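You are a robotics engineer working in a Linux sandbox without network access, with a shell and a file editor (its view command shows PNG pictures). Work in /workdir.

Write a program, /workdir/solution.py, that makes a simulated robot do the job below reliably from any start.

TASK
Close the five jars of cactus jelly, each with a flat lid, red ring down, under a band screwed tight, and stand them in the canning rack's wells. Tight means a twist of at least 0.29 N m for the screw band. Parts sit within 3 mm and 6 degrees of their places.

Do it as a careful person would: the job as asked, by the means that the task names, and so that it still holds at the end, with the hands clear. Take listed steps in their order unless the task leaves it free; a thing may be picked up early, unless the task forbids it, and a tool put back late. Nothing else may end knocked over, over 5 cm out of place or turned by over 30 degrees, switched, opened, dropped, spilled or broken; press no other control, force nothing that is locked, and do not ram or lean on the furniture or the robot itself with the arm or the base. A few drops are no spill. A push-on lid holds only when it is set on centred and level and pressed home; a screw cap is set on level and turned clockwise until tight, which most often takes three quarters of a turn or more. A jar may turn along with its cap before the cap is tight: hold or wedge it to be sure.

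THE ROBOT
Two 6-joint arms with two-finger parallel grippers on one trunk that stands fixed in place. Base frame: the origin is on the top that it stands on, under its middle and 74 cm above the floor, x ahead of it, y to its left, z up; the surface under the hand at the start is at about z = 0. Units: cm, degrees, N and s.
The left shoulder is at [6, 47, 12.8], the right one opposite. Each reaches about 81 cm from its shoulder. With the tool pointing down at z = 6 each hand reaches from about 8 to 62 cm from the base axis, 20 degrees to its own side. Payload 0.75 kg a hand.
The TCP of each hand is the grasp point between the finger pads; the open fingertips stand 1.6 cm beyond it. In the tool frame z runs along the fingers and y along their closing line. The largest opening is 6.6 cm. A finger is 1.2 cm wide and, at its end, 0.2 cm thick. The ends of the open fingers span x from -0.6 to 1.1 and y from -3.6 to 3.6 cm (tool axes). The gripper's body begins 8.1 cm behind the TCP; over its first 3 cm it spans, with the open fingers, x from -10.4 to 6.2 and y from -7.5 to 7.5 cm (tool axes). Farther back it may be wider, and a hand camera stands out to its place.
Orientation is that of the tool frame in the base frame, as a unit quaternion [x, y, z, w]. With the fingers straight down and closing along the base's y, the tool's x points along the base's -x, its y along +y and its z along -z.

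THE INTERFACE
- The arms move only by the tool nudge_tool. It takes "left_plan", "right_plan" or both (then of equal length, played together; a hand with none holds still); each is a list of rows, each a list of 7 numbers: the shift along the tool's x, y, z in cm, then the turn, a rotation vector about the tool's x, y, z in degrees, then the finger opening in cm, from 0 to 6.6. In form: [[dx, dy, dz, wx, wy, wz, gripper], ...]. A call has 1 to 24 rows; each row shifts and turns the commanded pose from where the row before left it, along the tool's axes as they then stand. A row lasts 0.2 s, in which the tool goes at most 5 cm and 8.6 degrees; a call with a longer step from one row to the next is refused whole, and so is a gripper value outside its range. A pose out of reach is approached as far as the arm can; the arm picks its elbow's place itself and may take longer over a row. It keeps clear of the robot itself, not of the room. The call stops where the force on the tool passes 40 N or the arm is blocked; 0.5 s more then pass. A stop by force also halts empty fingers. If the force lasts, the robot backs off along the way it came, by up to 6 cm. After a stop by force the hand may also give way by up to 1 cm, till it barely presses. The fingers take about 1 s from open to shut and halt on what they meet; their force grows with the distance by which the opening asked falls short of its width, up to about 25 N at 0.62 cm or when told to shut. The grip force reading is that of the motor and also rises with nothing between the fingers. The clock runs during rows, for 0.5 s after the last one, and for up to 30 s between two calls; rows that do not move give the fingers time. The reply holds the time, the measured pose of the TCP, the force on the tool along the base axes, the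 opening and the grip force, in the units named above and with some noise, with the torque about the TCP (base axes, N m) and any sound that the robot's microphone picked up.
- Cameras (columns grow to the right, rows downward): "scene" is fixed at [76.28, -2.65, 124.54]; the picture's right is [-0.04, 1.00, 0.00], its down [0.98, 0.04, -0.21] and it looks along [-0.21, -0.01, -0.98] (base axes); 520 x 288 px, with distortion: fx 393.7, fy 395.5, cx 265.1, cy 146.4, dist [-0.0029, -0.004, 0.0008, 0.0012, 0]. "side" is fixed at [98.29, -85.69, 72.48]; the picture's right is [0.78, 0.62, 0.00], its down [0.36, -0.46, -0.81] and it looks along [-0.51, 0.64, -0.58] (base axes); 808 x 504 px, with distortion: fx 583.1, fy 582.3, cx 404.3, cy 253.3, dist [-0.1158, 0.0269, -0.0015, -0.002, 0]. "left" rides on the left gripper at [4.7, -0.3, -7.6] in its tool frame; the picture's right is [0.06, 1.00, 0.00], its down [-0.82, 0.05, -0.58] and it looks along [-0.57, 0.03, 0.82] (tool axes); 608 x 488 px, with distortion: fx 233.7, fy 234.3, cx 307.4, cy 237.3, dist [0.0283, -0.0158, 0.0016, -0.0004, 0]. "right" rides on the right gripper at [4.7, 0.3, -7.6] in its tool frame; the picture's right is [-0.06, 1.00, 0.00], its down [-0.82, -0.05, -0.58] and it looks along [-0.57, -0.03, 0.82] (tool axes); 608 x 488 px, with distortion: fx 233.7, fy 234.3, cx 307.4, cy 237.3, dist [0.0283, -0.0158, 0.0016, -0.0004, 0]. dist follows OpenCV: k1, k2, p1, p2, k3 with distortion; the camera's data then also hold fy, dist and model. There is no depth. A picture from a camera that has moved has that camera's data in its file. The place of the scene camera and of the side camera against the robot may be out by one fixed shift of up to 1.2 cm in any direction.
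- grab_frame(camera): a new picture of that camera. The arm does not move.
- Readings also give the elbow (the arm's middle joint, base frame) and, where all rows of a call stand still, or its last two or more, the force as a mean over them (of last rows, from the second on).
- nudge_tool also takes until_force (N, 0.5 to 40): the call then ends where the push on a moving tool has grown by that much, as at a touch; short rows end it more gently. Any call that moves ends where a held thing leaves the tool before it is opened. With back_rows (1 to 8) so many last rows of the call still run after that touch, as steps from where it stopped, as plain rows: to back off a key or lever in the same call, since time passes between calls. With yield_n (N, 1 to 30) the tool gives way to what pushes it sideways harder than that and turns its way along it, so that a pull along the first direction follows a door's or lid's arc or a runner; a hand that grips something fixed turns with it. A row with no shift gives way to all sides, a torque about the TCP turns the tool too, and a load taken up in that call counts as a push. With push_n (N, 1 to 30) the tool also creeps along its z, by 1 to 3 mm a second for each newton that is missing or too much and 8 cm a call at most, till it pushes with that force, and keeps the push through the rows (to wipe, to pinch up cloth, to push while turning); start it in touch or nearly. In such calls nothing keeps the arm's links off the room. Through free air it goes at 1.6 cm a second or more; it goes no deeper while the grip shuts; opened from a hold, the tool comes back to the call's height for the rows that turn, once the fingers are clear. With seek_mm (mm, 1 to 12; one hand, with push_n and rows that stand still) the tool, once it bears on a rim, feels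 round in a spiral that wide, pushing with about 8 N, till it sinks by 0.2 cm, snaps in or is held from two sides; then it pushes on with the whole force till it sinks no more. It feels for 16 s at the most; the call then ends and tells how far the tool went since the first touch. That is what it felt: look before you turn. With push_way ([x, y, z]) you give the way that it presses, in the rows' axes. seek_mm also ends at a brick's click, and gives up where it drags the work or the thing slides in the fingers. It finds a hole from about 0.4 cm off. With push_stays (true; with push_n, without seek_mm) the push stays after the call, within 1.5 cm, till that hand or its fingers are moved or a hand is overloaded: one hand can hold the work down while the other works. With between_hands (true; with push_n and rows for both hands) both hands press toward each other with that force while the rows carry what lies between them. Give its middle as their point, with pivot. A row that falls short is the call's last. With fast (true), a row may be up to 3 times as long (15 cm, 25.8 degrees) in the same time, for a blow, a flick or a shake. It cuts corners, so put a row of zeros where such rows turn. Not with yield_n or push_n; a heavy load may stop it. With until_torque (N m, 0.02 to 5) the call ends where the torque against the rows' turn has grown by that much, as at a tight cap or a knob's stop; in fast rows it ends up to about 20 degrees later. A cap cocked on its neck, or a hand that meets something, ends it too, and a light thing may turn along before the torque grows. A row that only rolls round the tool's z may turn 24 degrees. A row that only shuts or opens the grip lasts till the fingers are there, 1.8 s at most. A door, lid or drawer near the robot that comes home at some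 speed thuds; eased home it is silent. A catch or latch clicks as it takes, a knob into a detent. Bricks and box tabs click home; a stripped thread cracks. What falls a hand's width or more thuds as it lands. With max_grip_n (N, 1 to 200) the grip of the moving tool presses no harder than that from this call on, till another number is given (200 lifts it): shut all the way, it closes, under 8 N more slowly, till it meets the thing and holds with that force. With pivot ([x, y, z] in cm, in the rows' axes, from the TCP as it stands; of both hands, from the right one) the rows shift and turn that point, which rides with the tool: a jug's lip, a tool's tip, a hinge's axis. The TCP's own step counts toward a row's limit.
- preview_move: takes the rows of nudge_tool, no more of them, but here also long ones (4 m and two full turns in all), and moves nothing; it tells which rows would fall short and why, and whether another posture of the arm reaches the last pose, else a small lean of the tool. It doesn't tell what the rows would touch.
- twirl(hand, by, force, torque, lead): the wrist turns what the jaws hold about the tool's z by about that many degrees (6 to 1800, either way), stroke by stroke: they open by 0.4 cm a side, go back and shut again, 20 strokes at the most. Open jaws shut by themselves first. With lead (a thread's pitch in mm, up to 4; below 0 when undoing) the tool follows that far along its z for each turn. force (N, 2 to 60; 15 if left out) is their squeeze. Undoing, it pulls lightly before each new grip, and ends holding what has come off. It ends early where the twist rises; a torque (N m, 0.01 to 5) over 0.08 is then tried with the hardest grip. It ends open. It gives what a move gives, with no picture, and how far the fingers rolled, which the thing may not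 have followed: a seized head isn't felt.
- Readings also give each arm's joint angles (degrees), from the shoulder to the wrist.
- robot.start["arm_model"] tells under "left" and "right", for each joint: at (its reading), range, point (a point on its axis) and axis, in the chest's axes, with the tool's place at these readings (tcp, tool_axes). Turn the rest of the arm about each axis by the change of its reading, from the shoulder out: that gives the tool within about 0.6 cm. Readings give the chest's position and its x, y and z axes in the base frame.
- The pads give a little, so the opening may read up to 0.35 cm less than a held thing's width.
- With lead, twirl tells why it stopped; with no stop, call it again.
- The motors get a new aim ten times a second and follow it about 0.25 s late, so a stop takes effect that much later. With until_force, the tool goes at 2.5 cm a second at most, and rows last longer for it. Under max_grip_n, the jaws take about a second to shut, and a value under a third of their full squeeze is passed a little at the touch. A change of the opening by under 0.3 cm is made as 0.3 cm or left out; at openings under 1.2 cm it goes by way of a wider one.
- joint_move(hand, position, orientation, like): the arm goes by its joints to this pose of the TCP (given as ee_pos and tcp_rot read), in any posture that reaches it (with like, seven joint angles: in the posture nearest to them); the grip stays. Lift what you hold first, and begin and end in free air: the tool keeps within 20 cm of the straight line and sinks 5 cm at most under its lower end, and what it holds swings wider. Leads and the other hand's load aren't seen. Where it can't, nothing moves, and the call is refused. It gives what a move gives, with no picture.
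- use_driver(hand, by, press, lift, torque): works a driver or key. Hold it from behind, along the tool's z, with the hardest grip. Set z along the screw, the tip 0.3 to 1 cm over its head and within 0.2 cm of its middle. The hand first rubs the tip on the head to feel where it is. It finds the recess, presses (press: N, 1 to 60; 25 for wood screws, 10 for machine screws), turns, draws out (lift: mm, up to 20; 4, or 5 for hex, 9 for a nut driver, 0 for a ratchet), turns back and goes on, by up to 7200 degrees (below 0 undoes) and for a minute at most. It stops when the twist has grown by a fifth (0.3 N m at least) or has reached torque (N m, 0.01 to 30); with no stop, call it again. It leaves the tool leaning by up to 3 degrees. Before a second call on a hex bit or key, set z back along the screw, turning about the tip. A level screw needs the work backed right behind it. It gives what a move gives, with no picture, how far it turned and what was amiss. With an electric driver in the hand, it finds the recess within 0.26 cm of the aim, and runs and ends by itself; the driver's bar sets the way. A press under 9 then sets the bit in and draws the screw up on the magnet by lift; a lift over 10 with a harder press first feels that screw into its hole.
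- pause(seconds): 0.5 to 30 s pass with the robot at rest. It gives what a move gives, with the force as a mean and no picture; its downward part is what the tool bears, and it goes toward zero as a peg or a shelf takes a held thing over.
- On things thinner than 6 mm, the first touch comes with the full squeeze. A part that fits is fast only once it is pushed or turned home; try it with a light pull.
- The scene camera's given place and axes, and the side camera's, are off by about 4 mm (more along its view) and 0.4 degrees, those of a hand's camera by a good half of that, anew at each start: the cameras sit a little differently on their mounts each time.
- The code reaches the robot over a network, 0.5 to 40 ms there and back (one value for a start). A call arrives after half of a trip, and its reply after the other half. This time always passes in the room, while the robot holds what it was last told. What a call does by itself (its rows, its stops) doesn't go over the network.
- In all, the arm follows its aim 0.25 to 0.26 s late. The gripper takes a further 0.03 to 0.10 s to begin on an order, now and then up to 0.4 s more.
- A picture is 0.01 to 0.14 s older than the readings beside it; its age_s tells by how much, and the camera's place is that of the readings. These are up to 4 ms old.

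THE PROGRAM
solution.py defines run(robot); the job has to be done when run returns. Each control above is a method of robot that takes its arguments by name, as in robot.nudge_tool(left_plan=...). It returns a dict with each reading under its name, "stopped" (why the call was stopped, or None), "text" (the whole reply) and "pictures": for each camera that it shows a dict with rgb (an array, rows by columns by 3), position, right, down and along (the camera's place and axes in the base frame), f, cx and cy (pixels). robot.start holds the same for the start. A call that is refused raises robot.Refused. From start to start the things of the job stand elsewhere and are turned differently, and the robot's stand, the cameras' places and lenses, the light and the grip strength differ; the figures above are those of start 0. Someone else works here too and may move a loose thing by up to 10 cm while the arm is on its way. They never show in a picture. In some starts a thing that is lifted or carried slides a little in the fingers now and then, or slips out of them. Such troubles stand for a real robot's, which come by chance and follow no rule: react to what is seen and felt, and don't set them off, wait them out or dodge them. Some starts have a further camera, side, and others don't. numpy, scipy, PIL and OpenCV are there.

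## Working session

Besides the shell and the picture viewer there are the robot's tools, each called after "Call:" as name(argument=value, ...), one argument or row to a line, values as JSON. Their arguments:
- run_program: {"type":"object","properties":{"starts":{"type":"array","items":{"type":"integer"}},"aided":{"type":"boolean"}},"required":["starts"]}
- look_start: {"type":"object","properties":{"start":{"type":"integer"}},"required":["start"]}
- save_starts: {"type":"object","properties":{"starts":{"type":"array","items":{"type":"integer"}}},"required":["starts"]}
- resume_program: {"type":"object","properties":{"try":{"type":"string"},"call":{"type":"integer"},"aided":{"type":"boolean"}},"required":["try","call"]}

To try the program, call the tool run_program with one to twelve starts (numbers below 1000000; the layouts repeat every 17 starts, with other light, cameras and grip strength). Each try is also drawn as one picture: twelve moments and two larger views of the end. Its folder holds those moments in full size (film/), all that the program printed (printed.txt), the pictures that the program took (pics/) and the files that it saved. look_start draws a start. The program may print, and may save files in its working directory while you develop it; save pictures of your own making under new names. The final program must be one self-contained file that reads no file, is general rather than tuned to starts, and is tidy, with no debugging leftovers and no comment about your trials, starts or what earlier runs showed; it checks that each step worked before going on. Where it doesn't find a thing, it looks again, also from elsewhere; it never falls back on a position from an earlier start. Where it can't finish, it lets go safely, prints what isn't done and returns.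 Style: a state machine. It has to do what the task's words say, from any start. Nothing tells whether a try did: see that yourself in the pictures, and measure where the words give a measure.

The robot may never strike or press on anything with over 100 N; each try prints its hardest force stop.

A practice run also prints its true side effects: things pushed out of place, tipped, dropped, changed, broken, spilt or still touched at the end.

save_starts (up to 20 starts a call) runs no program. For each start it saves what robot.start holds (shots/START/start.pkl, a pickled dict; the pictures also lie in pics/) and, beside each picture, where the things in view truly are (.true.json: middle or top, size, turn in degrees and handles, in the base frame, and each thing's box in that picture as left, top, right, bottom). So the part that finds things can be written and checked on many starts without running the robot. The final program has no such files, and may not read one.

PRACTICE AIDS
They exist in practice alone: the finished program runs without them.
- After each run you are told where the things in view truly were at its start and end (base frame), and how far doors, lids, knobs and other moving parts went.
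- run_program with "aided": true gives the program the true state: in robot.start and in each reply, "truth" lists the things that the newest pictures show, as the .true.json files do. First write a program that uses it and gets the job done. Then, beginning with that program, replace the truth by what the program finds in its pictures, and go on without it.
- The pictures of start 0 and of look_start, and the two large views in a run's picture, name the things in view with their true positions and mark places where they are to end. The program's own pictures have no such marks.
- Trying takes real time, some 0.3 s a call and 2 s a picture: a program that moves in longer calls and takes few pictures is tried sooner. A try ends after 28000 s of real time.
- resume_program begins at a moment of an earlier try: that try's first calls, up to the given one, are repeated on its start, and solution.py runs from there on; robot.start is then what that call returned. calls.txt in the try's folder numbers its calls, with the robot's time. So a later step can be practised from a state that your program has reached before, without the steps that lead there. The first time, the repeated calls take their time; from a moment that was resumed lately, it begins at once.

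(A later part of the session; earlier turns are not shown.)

```bash
cd /workdir && sed -n 130,488p src/c_arm.py
```

```text
            self.error = self.error + step[:count]
            places = {key: places[key] + shift for key, shift in zip(keys, step[count:].reshape(-1, 3))}
        self.fitness = np.median(np.abs(misfits[:5 * len(self.sightings)].reshape(-1, 5)), 0)  # DEV
        return places


class Arm:
    """Moves one hand by true poses, making up for the joints' friction, and takes its pictures."""
    slipped = False  # DEV

    def __init__(self, link, hand, room):
        self.link, self.hand, self.room, self.model = link, hand, room, Linkage(link.robot.start, hand)
        self.shoulder, self.opening, self.load, self.held = self.model.points[1], OPEN, 0.0, None
        self.known, self.camera_errors = (None, None), []
        self.astray = self.slipped = False
        self.restart()

    def read(self, name):
        return np.array(self.link.reading[f"{self.hand}_{name}"])

    @property
    def q(self):
        if self.known[0] is not self.link.reading:
            self.known = self.link.reading, self.model.angles(self.link.reading, self.hand)
        return self.known[1]

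    @property
    def pose(self):
        return self.model.true_chain(self.q)[:2]

    @property
    def width(self):
        return float(self.read("gripper_width"))

    @property
    def carried(self):
        return self.held.moved(*self.pose)

    @property
    def gripping(self):
        return not self.slipped and self.width > max(self.opening + 0.08, 0.3)

    def touches(self, part):
        """Whether both fingers bear on a part that is given in the tool frame."""
        face = np.vstack([np.linspace([x, 0, TIP_Z], [1.9 * x - 0.5, 0.16, 0], 4) for x in (TIP_FRONT, 0.4, TIP_BACK)])
        return all(-1.3 < part.distance((face + EY * self.width / 2) * [1, side, 1]).min() < 0.35 for side in (1, -1))

    def hold(self, part, load=0.0):
        p, r = self.pose
        self.held, self.load, self.slipped = part.moved(-r.T @ p, r.T), load, False

    @contextmanager
    def unladen(self):
        """For plans that are to leave what is held out of account."""
        held, self.held = self.held, None
        try:
            yield
        finally:
            self.held = held

    def restart(self):
        """After a stop the robot's command is where the tool stands."""
        self.command, self.bias, self.aim, self.anchor = self.model.chain(self.q)[:2], np.zeros(6), self.pose, PAD

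    def facing(self, p):
        return bearing(np.asarray(p) - self.shoulder)

    def play(self, rows, **options):
        for first in range(0, len(rows), 24):
            plan = [[float(v) for v in row] for row in rows[first:first + 24]]
            reply = self.link.call("nudge_tool", **{self.hand + "_plan": plan}, **options)
            self.astray = self.astray or any("out of reach" in name for name in reply)
            if any("out of reach" in name for name in reply): print("  !", self.link.count, [v for k, v in reply.items() if "reach" in k])  # DEV
            if reply["stopped"]: print("  ! stop", self.link.count, [l for l in reply["text"].split("\n") if l.startswith(self.hand + "_") and l[len(self.hand) + 1] in "ecg" or ":" not in l[:22]], len(plan))  # DEV
            if reply["stopped"]:
                self.slipped = self.slipped or "left the tool" in reply["stopped"]
                self.restart()
                raise Trouble(reply["stopped"].split(";")[0])

    def send(self, commands):
        """Commands one set of joint angles after the other."""
        rows = []
        for command in commands:
            (p0, r0), (p, r) = self.command, self.model.chain(command)[:2]
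            spin = to_vector(r0.T @ r)
            n = int(max(1, np.ceil(size(p - p0) / 4.9), np.ceil(size(spin) / 8.5)))
            rows += [[*((r0 @ to_matrix(spin * i / n)).T @ (p - p0) / n), *(spin / n), self.opening] for i in range(n)]
            self.command = p, r
        self.play(rows)

    def lead(self, q, way, push=0.0):
        """How far the joints' command has to be ahead for them to move this way and push down with this force."""
        p, r, points, axes = self.model.chain(q)
        levers = [self.model.jacobian(at, points, axes)[2] / RADIAN / 100 for at in (p, points[2], points[4], p - 10 * r[:, 2])]
        torque = levers[0] * (self.load - push)
        burden = np.eye(6)[1] * (sum(levers[1:]) + 0.12 * torque)
        sag = 1.25 * burden + 0.9 * np.eye(6)[1] + SOFTNESS * torque * [1, 0.35, 1, 1, 1, 1]
        return self.bias + sag + way * (BACKLASH + 0.5 * np.abs(burden))

    def track(self, path, learn=True):
        """Follows joint angles; each joint is led by its backlash, in the way that it is moving."""
        path = np.vstack([self.q, path])
        ways = np.clip(np.diff(path, axis=0) * (len(path) - 1) / 0.06, -1, 1)
        commands = [q + self.lead(q, way) for q, way in zip(path, np.vstack([ways[0], ways]))]
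        self.send(commands[int(len(ways) == 1):])
        if learn:
            miss = path[-1] - self.q
            self.bias = np.clip(self.bias + (abs(ways[-1]) > 0.9) * np.where(abs(miss) > 0.25, 0.8, 0.5) * miss, -2.5, 2.5)

    def line(self, q, point, at, r, step, spin_step=6.0):
        """The postures that take a point of the tool from where it is in a posture straight to a place."""
        p0, r0 = self.model.true_chain(q)[:2]
        spin, first, path = to_vector(r0.T @ r), p0 + r0 @ point, []
        n = int(max(1, np.ceil(size(at - first) / step), np.ceil(size(spin) / spin_step)))
        for share in np.arange(1, n + 1) / n:
            axes = r0 @ to_matrix(spin * share)
            q, miss = self.model.solve(first + share * (at - first) - axes @ point, axes, q, point)
            if miss > (1.2 if share == 1 else 2.0):
                raise Trouble(f"the {self.hand} hand does not reach {at.round()}")
            path.append(q)
        return path

    def put(self, point, at, r=None, step=2.0, spin_step=6.0, exact=None, learn=True):
        """Takes a point of the tool straight to a place, and to within exact cm if that is given."""
        r = self.aim[1] if r is None else r
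        self.track(self.line(self.q, point, at, r, step, spin_step), learn)
        self.aim, self.anchor = (at - r @ point, r), point
        if exact:
            self.settle(point, exact)

    def room_along(self, point, poses, spare):
        """The least room and ease on straight lines from here through these places and attitudes."""
        path = [self.q]
        try:
            for at, r in poses:
                path += self.line(path[-1], point, at, r, 2.5, 8.0)
        except Trouble:
            return -np.inf
        return min(min(self.room_at(q, spare), self.ease(q)) for q in path[1:])

    def shift(self, by, **options):
        self.put(self.anchor, self.aim[0] + self.aim[1] @ self.anchor + by, **options)

    def settle(self, point, exact):
        """Trims the pose with as few joints as will do, since each joint that moves lands a little off."""
        weight, before = 1 / np.repeat([0.03, 0.4], 3), np.inf
        for _ in range(5):
            p, r, points, axes = self.model.true_chain(self.q)
            goal_p, goal_r = self.model.true_chain(self.model.solve(*self.aim, self.q, point)[0])[:2]
            misfit = np.r_[goal_p + goal_r @ point - p - r @ point, to_vector(goal_r @ r.T)]
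            if size(misfit[:3]) < exact and size(misfit[3:]) < 1 or size(misfit[:3]) > max(0.3, 0.85 * before):
                return
            before, choices = size(misfit[:3]), []
            for base, shoulder, elbow, roll in itertools.product((0, 1), repeat=4):
                rows = self.model.jacobian(p + r @ point, points, axes) * weight[:, None] * [base, shoulder, elbow, 1, 1, roll]
                step = np.linalg.solve(rows.T @ rows + 0.3 * np.eye(6), rows.T @ (misfit * weight))
                cost = size(rows @ step - misfit * weight) ** 2 + size(0.08 * rows) ** 2 + 0.3 * step @ step
                choices.append((cost, step))
            self.track([self.q + min(choices, key=lambda choice: choice[0])[1]])

    def posture(self, point, at, r, near=None):
        """Joint angles, with elbow and wrist both bent, that put a point of the tool at a place; None if there are none."""
        if near is None:
            base = self.model.zero[0] + self.model.axes[0, 2] * (self.facing(at) - self.facing(self.model.tool[0]))
            near = [base, 10, 80, 0, max(90 - angle_between(r[:, 2], -UP), 45), 0]
        q, miss = self.model.solve(at - r @ point, r, near, point)
        return q if miss < 0.25 and q[4] > 8 else None

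    @staticmethod
    def ease(q):
        """How far a posture is from a straight elbow, a straight wrist and the end of the roll, on the scale of room."""
        return min(0.1 * (q[2] - 28), 0.13 * (q[4] - 6), 0.1 * (169 - abs(q[5])))

    def bulk(self, q):
        """Points that fill the arm's links, the hand and what it holds."""
        p, r, points, axes = self.model.true_chain(q)
        finger, elbow = FINGER + [0, self.opening / 2, 0], points[2] + (self.shoulder - points[1]) / 2
        tool = np.vstack([PALM, finger, finger * [1, -1, 1], *([self.held.outline()] if self.held else [])])
        links = [start + shape @ np.array([unit(end - start), axes[1], cross(unit(end - start), axes[1])])
                 for start, end, shape in ((self.shoulder, elbow, UPPER_ARM), (elbow, points[4], FOREARM))]
        return np.vstack([p + tool @ r.T, *links])

    def room_at(self, q, spare=()):
        if q is None:
            return -np.inf
        points, mount = self.bulk(q), Part("arm's foot", self.shoulder + 4 * UP)
        return min(self.room.distance(points, spare), mount.distance(points[:len(PALM)]).min())

    def raised(self, q, level):
        """The posture lifted till the hand is above a level, and drawn in as far as keeps the elbow bent and off the card."""
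        (p, r), rise = self.model.true_chain(q)[:2], level - self.bulk(q)[:-len(UPPER_ARM) - len(FOREARM), 2].min()
        wanted, options = min(self.room.card_distance(self.bulk(q)) - 0.1, BERTH), [(-np.inf, q)]
        for pull in (0.0, 0.3, 0.6, 1.0) if rise > 0 else ():
            lifted = self.posture(np.zeros(3), p + rise * (UP - pull * heading(self.facing(p))), r, q)
            if lifted is not None:
                options.append((min(self.room.card_distance(self.bulk(lifted)), wanted) + min(self.ease(lifted) - 1, 0), lifted))
                if options[-1][0] == wanted:
                    break
        return max(options, key=lambda option: option[0])[1]

    def stages(self, q0, q1, step):
        """Into how many steps of this length the move between two postures falls."""
        (p0, r0), (p1, r1) = self.model.true_chain(q0)[:2], self.model.true_chain(q1)[:2]
        spin = max(size(to_vector(r0.T @ r1)), np.abs(q1 - q0).max())
        return int(np.ceil(max(size(p1 - p0) / step, spin / (1.8 * step))))

    def between(self, a, b):
        return np.linspace(a, b, self.stages(a, b, 2.5) + 1)

    def detour(self, start, goal, spare):
        """A level way round what stands between two postures, nearer to the shoulder or farther out; None if there is none."""
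        least, ways = min(LOW_BERTH, self.room_at(start, spare), self.room_at(goal, spare)) - 0.05, [(0.0, [start])]
        for q in np.linspace(start, goal, int(self.stages(start, goal, 9.0)) + 2)[1:]:
            (p, r), reached = self.model.true_chain(q)[:2], []
            stops = [goal] if np.allclose(q, goal) else [
                self.posture(PAD, p + r @ PAD - pull * heading(self.facing(p)), turn(UP, off) @ r, q)
                for pull, off in itertools.product(range(-9, 25, 3), (0, 22, -22))]
            for stop in stops:
                if stop is not None and self.ease(stop) > 0.3 and self.room_at(stop, spare) > least:
                    options = sorted(((cost + size(stop - way[-1]) ** 2, way) for cost, way in ways), key=lambda option: option[0])
                    free = ((cost, [*way, stop]) for cost, way in options[:6]
                            if all(self.room_at(on, spare) > least for on in self.between(way[-1], stop)[1:-1]))
                    reached += itertools.islice(free, 1)
            ways = reached
            if not ways:
                return None
        return ways[0][1]

    def route(self, start, goal, spare):
        """The lowest way between two postures that has room, as the postures at its corners. Glass goes round rather than over."""
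        routes = []
        for level, around in [(0.0, False), (4.0, False), (6.2, False), *[(6.2, True)] * bool(self.load),
                              *((level, False) for level in (9.0, 12.2, 13.2, 17.0, 22.0, 29.0))]:
            ends = [self.raised(start, level), self.raised(goal, level)]
            corners = [start, *(around and self.detour(*ends, spare) or ends), goal]
            gaps = np.array([self.room_at(q, spare) for a, b in zip(corners, corners[1:]) for q in self.between(a, b)])
            steps = 0.3 * np.arange(len(gaps)) - 0.3
            wanted = np.minimum(LOW_BERTH - 0.1 if self.load else BERTH, np.minimum(gaps[0] + steps, gaps[-1] + steps[::-1]) - 0.1 * around)
            routes.append((np.min(gaps - wanted), corners))
            if routes[-1][0] >= 0:
                break
        spare_room, corners = max(routes, key=lambda route: route[0])
        if self.load: log("route", level, around, len(corners), "%.2f" % spare_room)  # DEV
        if spare_room < 0: print("  ! tight route", self.hand, round(spare_room, 2))  # DEV
        if spare_room < -BERTH:
            raise NoWay(f"there is no free way for the {self.hand} arm")
        return corners

    def travel(self, point, at, r, spare=(), exact=None):
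        """Takes a point of the tool to a place, round what is in the way, starting and stopping gently."""
        goal = self.posture(point, at, r)
        if goal is None:
            raise Trouble(f"the {self.hand} hand does not reach {at.round()}")
        if self.astray:
            self.astray = False
            self.link.call("joint_move", hand=self.hand, position=self.read("ee_pos").tolist(),
                           orientation=self.read("tcp_rot").tolist(), like=self.read("joint angles").tolist())
            self.restart()
        corners = self.route(self.q, goal, spare)
        for a, b in zip(corners, corners[1:]):
            count = self.stages(a, b, 2.0 if self.load else 3.5)
            stops = np.linspace(a, b, int(np.ceil(count / 19)) + 1)
            for first, last in zip(stops, stops[1:]):
                speeds = np.r_[0.3, 0.7, np.ones(int(np.ceil(count / (len(stops) - 1))) - 1), 0.6, 0.25]
                self.track(first + np.outer(np.cumsum(speeds) / speeds.sum(), last - first))
        self.aim, self.anchor = (at - r @ point, r), point
        if exact:
            self.settle(point, exact)

    def try_view(self, place, distance, pitch, roll=0.0, yaw=0.0, study_fingers=False):
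        """A picture of a place from this distance; the hand leans and turns otherwise where it must."""
        aside = np.copysign(0.5 * distance + 1.5, -self.held.centre[1] - 1) if self.held else 0.0
        point = np.array([4.7 - 0.14 * distance, aside, 0.99 * distance - 7.6])
        for off, more in itertools.product((0, 20, -20), (0, 7, 14, -7, 21, 28, -14, 35, 42, -21)):
            r = attitude(self.facing(place) + yaw + off, pitch + more, roll)
            if self.room_at(self.posture(point, place, r)) > 0.5 * BERTH:
                with suppress(NoWay):
                    self.travel(point, place, r)
                    shot = self.look(study_fingers)
                    if self.held:
                        shot.hide(self.carried.outline(), 4)
                    return shot

    def view(self, place, *pose, **options):
        shot = self.try_view(place, *pose, **options)
        if not shot:
            raise Trouble(f"the {self.hand} camera gets no view of {place.round()}")
        return shot

    def park(self):
        """Draws the hand back above the arm's own side of the top."""
        at = at_height(self.shoulder, 24.0) + 30.0 * EX
        if size(self.pose[0] - at) > 5:
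            self.travel(PAD, at, attitude(0.0, 15.0))

    def fingers(self, *openings, force=200.0):
        self.opening = openings[-1]
        self.play([[0, 0, 0, 0, 0, 0, opening] for opening in openings], max_grip_n=force)
        return self.width

    def open(self):
        """The gripper leaves out small changes, so from a light grip it opens by way of a narrower aim."""
        for detour, force in (([], 200.0), ([OPEN - 0.5], 4.0), ([OPEN - 0.5], 200.0)):
            if self.opening < OPEN or self.width < OPEN - 0.06 or self.read("finger_force") > 2.5:
                self.fingers(*detour, OPEN, force=force)

    def let_go(self, opening=OPEN):
        self.held, self.load = None, 0.0
        if opening < OPEN:
            self.fingers(opening)
        else:
            self.open()

    def withdraw(self):
        """Lifts the hand off whatever it was at."""
        p, r = self.aim = self.pose
        if not self.held:
            self.let_go(OPEN if self.opening > 3 else 2.6)
        if p[2] < 15 or self.room_at(self.q) < 1:
            ways = [[(p + r @ WAIST + 4.5 * UP, turn(r[:, 1], -more) @ r)] for more in (0, 5, 10)]
            way = max(ways, key=lambda way: min(self.room_along(WAIST, way, [self.room.rack, *self.room.parts]), 0.8))
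            with suppress(Trouble):
                self.put(WAIST, *way[0], step=0.7, learn=False)

    def release(self):
        """The last resort: what is held is lowered till it touches, and let go."""
        with suppress(Trouble):
            if self.held:
                down = 2.0 * self.pose[1][2]
                self.play([[*-down, 0, 0, 0, self.opening]] * int(self.pose[0][2] / 2), until_force=15.0)
        with suppress(Trouble):
            self.let_go(OPEN if self.opening > 3 else 2.6)
            self.play([[0, 0, -2.0, 0, 0, 0, self.opening]] * 3)

    def look(self, study_fingers=False):
        """A picture of the hand camera, placed in the true frame."""
        shot = Shot(self.link.call("grab_frame", camera=self.hand)["pictures"][self.hand])
        p, r = self.model.chain(self.q)[:2]
        shot.move(-r.T @ p, r.T)
        shot.q = self.q
        if study_fingers:
            self.camera_errors.append(camera_error(shot, *finger_edges(self.width), (14, 9, 5, 3, 2)))
        best = sorted(self.camera_errors, key=lambda error: -error[2])[:5]
        shot.origin = shot.origin + (np.median([error[0] for error in best], 0) if best else 0)
        shot.hide_fingers(np.zeros(3), np.eye(3), self.width)
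        shot.tool = np.zeros(3), np.eye(3)
        self.place(shot)
        keep(self, shot)  # DEV
        return shot

    def place(self, shot):
        """Puts a shot where the newest calibration has it."""
        (p0, r0), (p, r) = shot.tool, self.model.true_chain(shot.q)[:2]
        shot.move(p - r @ r0.T @ p0, r @ r0.T)
        shot.tool = p, r

    def note(self, shot, key, place, seen):
        p, r = shot.tool
        self.model.sightings.append((tuple(shot.q), key, place, (shot.origin - p) @ r, (seen.centre - p) @ r, seen.normal @ r))
```

```bash
cd /workdir && sed -n 1,62p src/c_arm.py | head -70; grep -n "class Part" -A48 src/b_vision.py; grep -n "^BULK" -A6 src/b_vision.py; cat seg.sh; ./seg.sh 095_start236 105 175 200 | head -70
```

```text
# ---------------------------------------------------------------- the arms

OPEN = 6.6
JOINTS = [0, 1, 3, 4, 5, 6]
BACKLASH = np.array([0.25, 0.2, 0.56, 0.1, 0.16, 0.33])
SOFTNESS = np.array([0.23, 0.23, 0.25, 0.0, 0.0, 0.0])  # degrees per N m
# How far off the readings may be: joint zeros (degrees), the arm's foot, the tool's place (cm) and its turn.
ERROR_SPREAD = np.array([1.5, 0.6, 0.6, 3.0, 3.0, 3.0, 1.0, 0.4, 0.5, 0.3, 0.3, 0.3, 0.4, 0.4, 0.4])


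# The hand's bulk in the tool frame: rail, mount, camera and wrist, and one finger counted from its pad.
PALM = np.vstack([box((-2.5, 2.5), (-7.5, 7.5), (-8.1, -11.1)), box((-10.4, -6.0), (-2.2, 2.2), (-8.0, -12.0)),
                  box((3.2, 6.2), (-1.8, 1.8), (-7.6, -11.0)), box((-2.5, 2.5), (-2.5, 2.5), (-11.1, -22.5))])
FINGER = np.vstack([box((-2.0, 2.35), (0.75, 4.3), (-5.6, -8.0)), *(
    np.linspace(tip, root, 8) for tip, root in (([TIP_BACK, TIP_THICK, TIP_Z], [2.3, 3.3, -5.4]), ([TIP_BACK, 0, TIP_Z], [2.3, 0.7, -5.4]),
                                               ([TIP_FRONT, 0, TIP_Z], [-2.3, 0.6, -4.4]), ([TIP_FRONT, TIP_THICK, TIP_Z], [-2.3, 2.6, -5.4])))])
# The links' undersides, from their joints: toward the next joint, along the joint's axis, and up.
UPPER_ARM = np.vstack([box((12.0, 30.0), (-2.2, 2.2), (-1.4, -1.4), 1.2), box((28.3, 28.3), (-4.7, 4.7), (-7.6, -1.4), 1.2)]) @ turn(EY, 11.3)
FOREARM = np.vstack([box((0.0, 6.0), (-5.1, 5.1), (-1.7, -1.7), 1.5), box((7.5, 30.0), (-2.4, 2.4), (-2.2, -2.2), 1.6)])
BERTH, LOW_BERTH = 2.0, 1.4  # the room that the arms like to keep round them, and what will do to keep a jar low
LEAST_BEND = 32.0  # a straighter elbow is hard to steer


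class Link:
    """The robot and its newest readings."""

    def __init__(self, robot):
        self.robot, self.reading = robot, robot.start
        self.count = 0  # DEV
        self.truth = robot.start.get("truth")  # DEV

    def call(self, name, **arguments):
        self.count += 1  # DEV
        try:
            reply = getattr(self.robot, name)(**arguments)
        except self.robot.Refused as refusal:
            raise Trouble(f"the robot refused a call ({refusal})") from refusal
        if "left_ee_pos" in reply:
            self.reading = reply
        self.truth = reply.get("truth") or self.truth  # DEV
        return reply


class Linkage:
    """An arm's kinematics, and the errors of its readings as far as its camera has shown them."""

    def __init__(self, start, hand):
        model, chest, origin = start["arm_model"][hand], np.array(start["chest axes"]).T, start["chest position"]
        self.zero, self.limits = np.array(model["at"])[JOINTS], np.array(model["range"])[JOINTS]
        self.points = np.array(model["point"])[JOINTS] @ chest.T + origin
        self.axes = unit(np.array(model["axis"])[JOINTS] @ chest.T)
        u, _, v = np.linalg.svd(chest @ np.array(model["tool_axes"]).T)
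        self.tool = chest @ model["tcp"] + origin, u @ v
        self.error = np.zeros(len(ERROR_SPREAD))
        self.sightings = []

    def chain(self, q):
        """The tool's pose as it is read at these angles, and each joint's place and axis."""
        rotation, shift, points, axes = np.eye(3), np.zeros(3), [], []
        for point, axis, angle in zip(self.points, self.axes, q - self.zero):
209:class Part:
210-    """A round part: the middle of its top, its axis, and how well it fitted the picture that it was seen in."""
211-
212-    def __init__(self, kind, centre, normal=UP, quality=0.0, shown=0.0):
213-        self.kind, self.centre, self.normal = kind, np.array(centre, float), np.array(normal, float)
214-        self.quality, self.shown = quality, shown
215-
216-    @property
217-    def lean(self):
218-        return angle_between(self.normal, UP)
219-
220-    @property
221-    def foot(self):
222-        return self.centre - BULK[self.kind][1] * self.normal
223-
224-    @property
225-    def middle(self):
226-        return (self.centre + self.foot) / 2
227-
228-    def moved(self, shift, rotation):
229-        return Part(self.kind, rotation @ self.centre + shift, rotation @ self.normal, self.quality, self.shown)
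230-
231-    def outline(self):
232-        radius, height = BULK[self.kind]
233-        levels = np.linspace(self.centre, self.foot, int(height / 3) + 2)
234-        return (levels[:, None] + radius * spokes(self.normal, 16)).reshape(-1, 3)
235-
236-    def distance(self, points):
237-        radius, height = BULK[self.kind]
238-        along = (points - self.centre) @ self.normal
239-        out = np.linalg.norm(points - self.centre - along[:, None] * self.normal, axis=1) - radius
240-        return beyond(np.c_[out, np.abs(along + height / 2) - height / 2])
241-
242-
243-def beyond(excess):
244-    """The distance from a solid, given how far points lie beyond each pair of its faces."""
245-    return np.linalg.norm(np.maximum(excess, 0), axis=1) + np.minimum(excess.max(1), 0)
246-
247-
248-def edges_of(kind, from_side=False):
249-    flank = FLANK if kind == "closed jar" or kind == "jar" and from_side else []
250-    return EDGES[kind] + [(radius, height - BULK[kind][1], *rest) for radius, height, *rest in flank]
251-
252-
253-def edge_points(shot, edge, centre, normal, count):
254-    radius, height, rounding, side = edge[:4]
255-    if side == WALL:
256-        toward = cross(cross(normal, shot.origin - centre), normal)
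257-        angle = np.degrees(np.arccos(min(radius / size(toward), 1)))
8:BULK = {"lid": (3.36, 0.3), "band": (3.7, 1.65), "jar": (3.4, 9.6), "closed jar": (3.7, 10.02), "lying jar": (3.4, 9.6),
9-        "lying closed jar": (3.5, 10.02), "puck": (1.8, 1.3), "plate": (12.3, 0.8), "well": (3.95, 3.85), "arm's foot": (7.5, 17.0)}
10-
11-# The edges of each part, from the middle of its top: radius, height, rounding (of a wall: its length),
12-# the side of the part that shows it, channel, sign of the outward step.
13-EDGES = {
14-    "lid": [(3.36, -0.03, 0.0, ALL, GREY, 0), (2.86, 0.0, 0.0, ALL, GREY, 0), (2.57, -0.08, 0.0, ALL, GREY, 0),
#!/bin/bash
# seg.sh run from to [width]
awk -v a=$2 -v b=$3 '$1>=a && $1<=b' /workdir/runs/$1/log.txt | grep -v "  roll " | cut -c1-${4:-170}
106 at [-0.01 -0.14 -0.15] [-0.1  0.4  1.7]
109 hold jar q 0.12 0.63 moved [0.18 0.28 0.57] 7.9 w 6.32 0.1 ahead/up [-1.4   2.44] True
109 hold jar q 0.13 0.50 moved [-0.04  0.06  1.06] 8.2 w 6.32 0.1 ahead/up [-1.71  2.93] True
109 == bring_jar t 189 real 286
109 route 6.2 False 4 1.23
110   ! stop 110 ['right_ee_pos: [47.73, -21.88, 14.37]', 'right_contact_force: [-0.7, 0.5, 1.3]', 'right_gripper_width: 4.99', 'right_elbow: [13.9, -43.68, 42.21]', "right joints allow a turn about t
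110 Trouble: stopped in row 1 (right hand): the held thing left the tool
110 == regroup t 191 real 289
112 == next_step t 194 real 294
112 == find_work t 194 real 294
112 == put_aside t 194 real 294
115 hold lid q 0.59 0.90 moved [-0.75  0.02 -0.03] 1.9 w 6.03 7.5 ahead/up [-2.08  1.07] True
115 hold lid [45.73 29.36  5.24] lean 2.1 q 0.59 0.90 
123 == next_step t 212 real 342
123 == find_work t 212 real 342
129 == next_step t 223 real 359
129 == inspect_station t 223 real 359
134 Trouble: the jar in work is not seen
134 == regroup t 232 real 369
134 == next_step t 232 real 369
134 == find_work t 232 real 369
148 == next_step t 260 real 408
148 == inspect_station t 260 real 408
152 Trouble: the jar in work is not seen
152 == regroup t 268 real 419
152 == next_step t 268 real 419
152 == find_work t 268 real 419
156 == next_step t 276 real 435
156 == inspect_station t 276 real 435
160 Trouble: the jar in work is not seen
160 == regroup t 284 real 444
160 == next_step t 284 real 444
160 == find_work t 284 real 444
174 == next_step t 311 real 486
174 == inspect_station t 311 real 486
```

```bash
cd /workdir && grep -n "take_lid" -A7 runs/095_start225/log.txt | tail -60 | cut -c1-170; grep -n "HEEL\b.*=\|^PAD\|^TIP_\|WAIST.*=\|ROOT.*=" src/b_vision.py src/c_arm.py | head
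```

```text
327-680 at [0.45 0.04 0.43] [ 8.7 -1.6  2.7]
328-681 w 5.98
329-683 Trouble: the fingers have missed the lid
330-683 == regroup t 1018 real 1704
331-684 == take_stock t 1020 real 1707
332-686 work shows jar off 0.04 rise 0.03 lean 1.6
--
338:688 == take_lid t 1025 real 1713
339-690 examine lid [49.46 36.61  1.57] lean 0.5 q 0.80 1.00 
340-697 at [ 0.5  -0.46  0.36] [ 7.1 -3.   3.2]
341-698 w 5.61
342-700 Trouble: the fingers have missed the lid
343-700 == regroup t 1040 real 1740
344-701 == take_stock t 1042 real 1744
345-703 work shows jar off 0.03 rise -0.01 lean 1.2
--
351:705 == take_lid t 1048 real 1750
352-707 examine lid [48.89 36.52  1.6 ] lean 0.4 q 0.69 1.00 
353-712 at [0.26 0.21 0.43] [ 7.5 -0.3  2.2]
354-714   ! stop 714 ['left_ee_pos: [49.72, 36.12, 4.77]', 'left_contact_force: [-1.1, 1.2, 0.0]', 'left_gripper_width: 5.49', 'left_elbow: [17.11, 42.41, 40.9]', "left j
355-714 Trouble: stopped in row 4 (left hand): the held thing left the tool
356-714 == regroup t 1060 real 1772
357-716 == take_stock t 1063 real 1775
358-718 work shows jar off 0.03 rise -0.03 lean 2.2
--
365:724 == take_lid t 1077 real 1791
366-726 examine lid [48.17 36.24  1.6 ] lean 0.3 q 0.71 1.00 
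367-731 at [ 0.56 -0.19  0.37] [ 7.6 -1.8  3.9]
368-732 w 5.49
369-734 Trouble: the fingers have missed the lid
370-734 == regroup t 1091 real 1816
371-735 == take_stock t 1093 real 1819
372-737 work shows jar off 0.05 rise 0.03 lean 1.5
--
378:739 == take_lid t 1098 real 1826
379-741 examine lid [47.61 36.41  1.6 ] lean 0.4 q 0.72 1.00 
380-746 at [0.76 0.03 0.44] [ 8.8 -0.2  3.5]
381-747 w 5.74
382-749 Trouble: the fingers have missed the lid
383-749 == regroup t 1111 real 1851
384-750 == take_stock t 1113 real 1854
385-752 work shows jar off 0.03 rise 0.03 lean 1.4
--
391:754 == take_lid t 1118 real 1862
392-756 examine lid [47.27 36.26  1.65] lean 0.2 q 0.69 1.00 
393-765 at [ 0.56 -0.1   0.44] [ 7.8 -1.2  3.9]
394-766 w 5.55
395-768 Trouble: the fingers have missed the lid
396-768 == regroup t 1136 real 1894
397-769 == take_stock t 1138 real 1897
398-771 work shows jar off 0.02 rise 0.01 lean 1.3
--
404:773 == take_lid t 1143 real 1905
405-775 examine lid [46.83 36.09  1.63] lean 0.3 q 0.67 1.00 
406-783 at [ 0.71 -0.18  0.41] [ 8.9 -1.4  4.5]
407-784 w 5.52
408-786 Trouble: the fingers have missed the lid
409-786 == regroup t 1159 real 1936
410-787 == finish t 1161 real 1939
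411-788 == report t 1164 real 1941
src/b_vision.py:35:TIP_Z, TIP_FRONT, TIP_BACK, TIP_THICK = 1.56, -0.09, 0.88, 0.21
src/b_vision.py:37:PAD, HEEL = np.array([0.4, 0.0, TIP_Z]), np.array([TIP_BACK, 0.0, TIP_Z])
src/b_vision.py:39:WAIST, ROOT = np.array([1.28, 0.0, -0.44]), np.array([1.88, 0.0, -3.44])
src/c_arm.py:452:                self.put(WAIST, *way[0], step=0.7, learn=False)
```

```bash
cd /workdir && cat t104.py | head -50; echo ------; cat t103.py | head -50; echo -----; cat ld.py; sed -n 14,34p src/b_vision.py; grep -n "def ground_plan" -A14 src/b_vision.py
```

```text
from ld import *
import time,re
# false tops
for run,call,cs in (('095_start236',129,(127,129,148)),('095_start231',1015,(1048,1050))):
    job=job_of(run,call); S=shots_of(run,want=lambda c,h:c in cs)
    for c,sh in S.items():
        job.room.hide_card(sh)
        print(run,c,[(t.kind,t.centre.round(1),round(t.lean),round(t.quality,2),round(t.shown,2),round(size(t.centre-sh.origin))) for t in parts_in(sh,KINDS,11.0)])
# scene patches
for s in (221,225,228,232,236,230,226):
    run='095_start%d'%s; job=job_of(run); d=folder(run)
    f=sorted(glob.glob(d+'/pics/*scene.png'),key=lambda f:int(os.path.basename(f).split('_')[0]))[-1]
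    j=json.load(open(f[:-3]+'json')); j['rgb']=cv2.imread(f)[...,::-1]; sh=Shot(j); job.room.hide_card(sh)
    print(s,jelly_patches(sh,80)[:,:2].round().tolist())
------
from ld import *
job=job_of('095_start231',1015); job.room.forget(job.work)
n=unit(np.array([0.04,-0.87,0.49])); jar=Part('lying closed jar',np.array([44.6,3.7,5.25])+5.01*n,n)
job.link.reading=dict(job.link.reading)
print(wells_of(job.room.rack),job.stowed.keys(),jar.centre)
for arm in job.arms:
  arm.opening=OPEN
  for bank in (0,15,-15,30,-30,50,-50):
    row=[]
    for p in (32,44,56,68,80):
        r=turn(n,bank)@attitude(bearing(n),p-jar.lean); up=turn(n,bank)@unit(UP-n*n[2])
        before=2.1+max(n@r@(ROOT-PAD),0)
        g=Grip(ROOT,-1.7*n,r,((before,4.2),(before,0),(0,0)),up)
        q=arm.posture(ROOT,jar.centre+g.offset,r)
        pts=arm.bulk(q) if q is not None else None
        tor=min(np.hypot(np.linalg.norm((pts-w)[:,:2],axis=1)-3.75,(pts-w)[:,2]).min()-0.2 for w in wells_of(job.room.rack)) if q is not None else -9
        row.append('%5.1f %5.1f %5.1f z%4.1f'%(job.room_for(arm,jar,g),job.room_for(arm,jar,g,[job.room.rack]),tor,pts[:,2].min() if q is not None else 0))
    print(arm.hand,bank,' | '.join(row))
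-----
from lib import *; import builtins; print=builtins.print
import glob,json,os
def folder(run): return '/workdir/runs/'+run if os.path.isdir('/workdir/runs/'+run) else sorted(glob.glob('/workdir/runs/%s*'%run))[0]
def job_of(run,call=None):
    d=folder(run); calls=sorted(int(f.split('_')[-1][:-4]) for f in glob.glob(d+'/state_*.pkl'))
    return pickle.load(open(d+'/state_%d.pkl'%(calls[-1] if call is None else call),'rb'))[0]
def shots_of(run,job=None,want=None):
    """count -> shot"""
    d=folder(run); out={}
    pics=[f for f in sorted(glob.glob(d+'/pics/*.png'),key=lambda f:int(os.path.basename(f).split('_')[0])) if not os.path.basename(f).startswith('000_')]
    grabs=[int(l.split()[0]) for l in open(d+'/calls.txt') if 'grab_frame' in l][-len(pics):]
    by=dict(zip(grabs,pics))
    for count,hand,origin,axes,tool,q,width,focal,middle,dist,held in pickle.load(open(d+'/shots.pkl','rb')):
        if count not in by or want and not want(count,held): continue
        f=by[count]; assert hand in f,(f,hand)
        sh=Shot(dict(rgb=cv2.imread(f)[...,::-1],position=origin,right=axes[0],down=axes[1],along=axes[2],f=focal[0],fy=focal[1],cx=middle[0],cy=middle[1],dist=dist))
        sh.tool,sh.q,sh.hand,sh.width,sh.file=tool,q,hand,width,f; sh.held=held and Part(*held)
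        sh.hide_fingers(*tool,width)
        if job: getattr(job,hand).place(sh)
        out[count]=sh
    return out
def canvas(sh,zoom=1): return cv2.resize(np.ascontiguousarray(sh.image[...,::-1]).astype(np.uint8),None,fx=zoom,fy=zoom,interpolation=cv2.INTER_CUBIC)
def dots(im,sh,pts,zoom=1,col=(0,255,0)):
    for p in (sh.project(pts)+.5)*zoom-.5:
        if np.abs(p).max()<5000: cv2.circle(im,(int(p[0]*16),int(p[1]*16)),20,col,-1,8,4)
def sheet(ims,cols,name='w/a.png'):
    H=max(i.shape[0] for i in ims);W=max(i.shape[1] for i in ims)
    out=np.zeros((H*((len(ims)+cols-1)//cols),W*cols,3),np.uint8)
    for k,i in enumerate(ims): out[k//cols*H:k//cols*H+i.shape[0],k%cols*W:k%cols*W+i.shape[1]]=i
    cv2.imwrite('/workdir/'+name,out)
    "lid": [(3.36, -0.03, 0.0, ALL, GREY, 0), (2.86, 0.0, 0.0, ALL, GREY, 0), (2.57, -0.08, 0.0, ALL, GREY, 0),
            (1.22, -0.08, 0.0, ALL, GREY, 0), (0.97, -0.06, 0.0, ALL, GREY, 0)],
    "band": [(2.81, 0.0, 0.0, ALL, GREY, 0), (2.80, -0.05, 0.0, NEAR, GOLD, 1),
             (3.29, -0.17, 0.30, FAR, GOLD, -1), (3.53, -1.42, 0.10, NEAR, GOLD, -1)],
    "jar": [(2.82, 0.0, 0.0, NEAR, RED, -1), (2.83, -0.70, 0.0, FAR, RED, -1),
            (3.20, -0.54, 0.0, NEAR, GREY, 0), (3.20, 0.0, 0.0, FAR, GREY, 0)],
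    "lying jar": [(3.05, -2.4, 6.2, WALL, JELLY, -1), (3.05, -8.85, 0.0, FOOT, JELLY, -1), (2.85, -0.7, 0.0, NEAR, JELLY, 0),
                  (3.2, -0.54, 0.0, NEAR, GREY, 0), (3.2, 0.0, 0.0, NEAR, GREY, 0)],
    "closed jar": [(3.55, -1.65, 0.0, NEAR, GOLD, 0), (3.29, -0.30, 0.30, NEAR, GOLD, 0), (3.55, -0.4, 1.0, WALL, GOLD, -1)],
    "lying closed jar": [(3.05, -2.8, 6.2, WALL, JELLY, -1), (3.05, -9.27, 0.0, FOOT, JELLY, -1), (3.55, -1.65, 0.0, NEAR, GOLD, 0),
                         (3.5, -0.1, 0.0, NEAR, GOLD, 0), (3.55, -0.3, 1.2, WALL, GOLD, -1)],
    "jar's foot": [(2.95, 0.0, 0.0, ALL, GREY, 0)],
    "well": [(3.75, 0.0, 0.18, ALL, GREY, 0), (3.75, 0.0, -0.18, ALL, GREY, 0)],
}
# The edges that a jar shows from the side, counted from its foot.
FLANK = [(3.41, 6.0, 5.0, WALL, GREY, 0), (3.1, 6.0, 5.0, WALL, GREY, 0), (3.1, 6.0, 5.0, WALL, RED, -1),
         (3.1, 0.75, 0.0, NEAR, GREY, 0), (3.1, 0.75, 0.0, NEAR, RED, -1), (2.7, 0.7, 0.7, NEAR, GREY, 0)]

PLATE_RADIUS = 10.2

# A finger in the tool frame, y counted outward from its pad.
388:def ground_plan(shot, height, reach, scale=5):
389-    """The picture laid out on a level plane round the camera's foot: the plane's points and their pixels."""
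390-    steps = np.arange(-reach, reach, 1 / scale)
391-    x, y = np.meshgrid(steps + shot.origin[0], steps + shot.origin[1], indexing="ij")
392-    points = np.dstack([x, y, np.full_like(x, height)])
393-    pixels = shot.project(points)
394-    pixels[unit(points - shot.origin) @ shot.axes[2] < 0.52] = -10
395-    return points, pixels
396-
397-
398-def round_things(shot, height, reach, most=14):
399-    """Where rings about as wide as a jar's mouth show, if they lie at this height."""
400-    points, pixels = ground_plan(shot, height, reach)
401-    shown = cv2.erode(shot.shows(pixels).astype(np.float32), np.ones((3, 3)))
402-    r, g, b = np.moveaxis(cv2.GaussianBlur(shot.pick(shot.image, pixels), (0, 0), 0.7), 2, 0)
```

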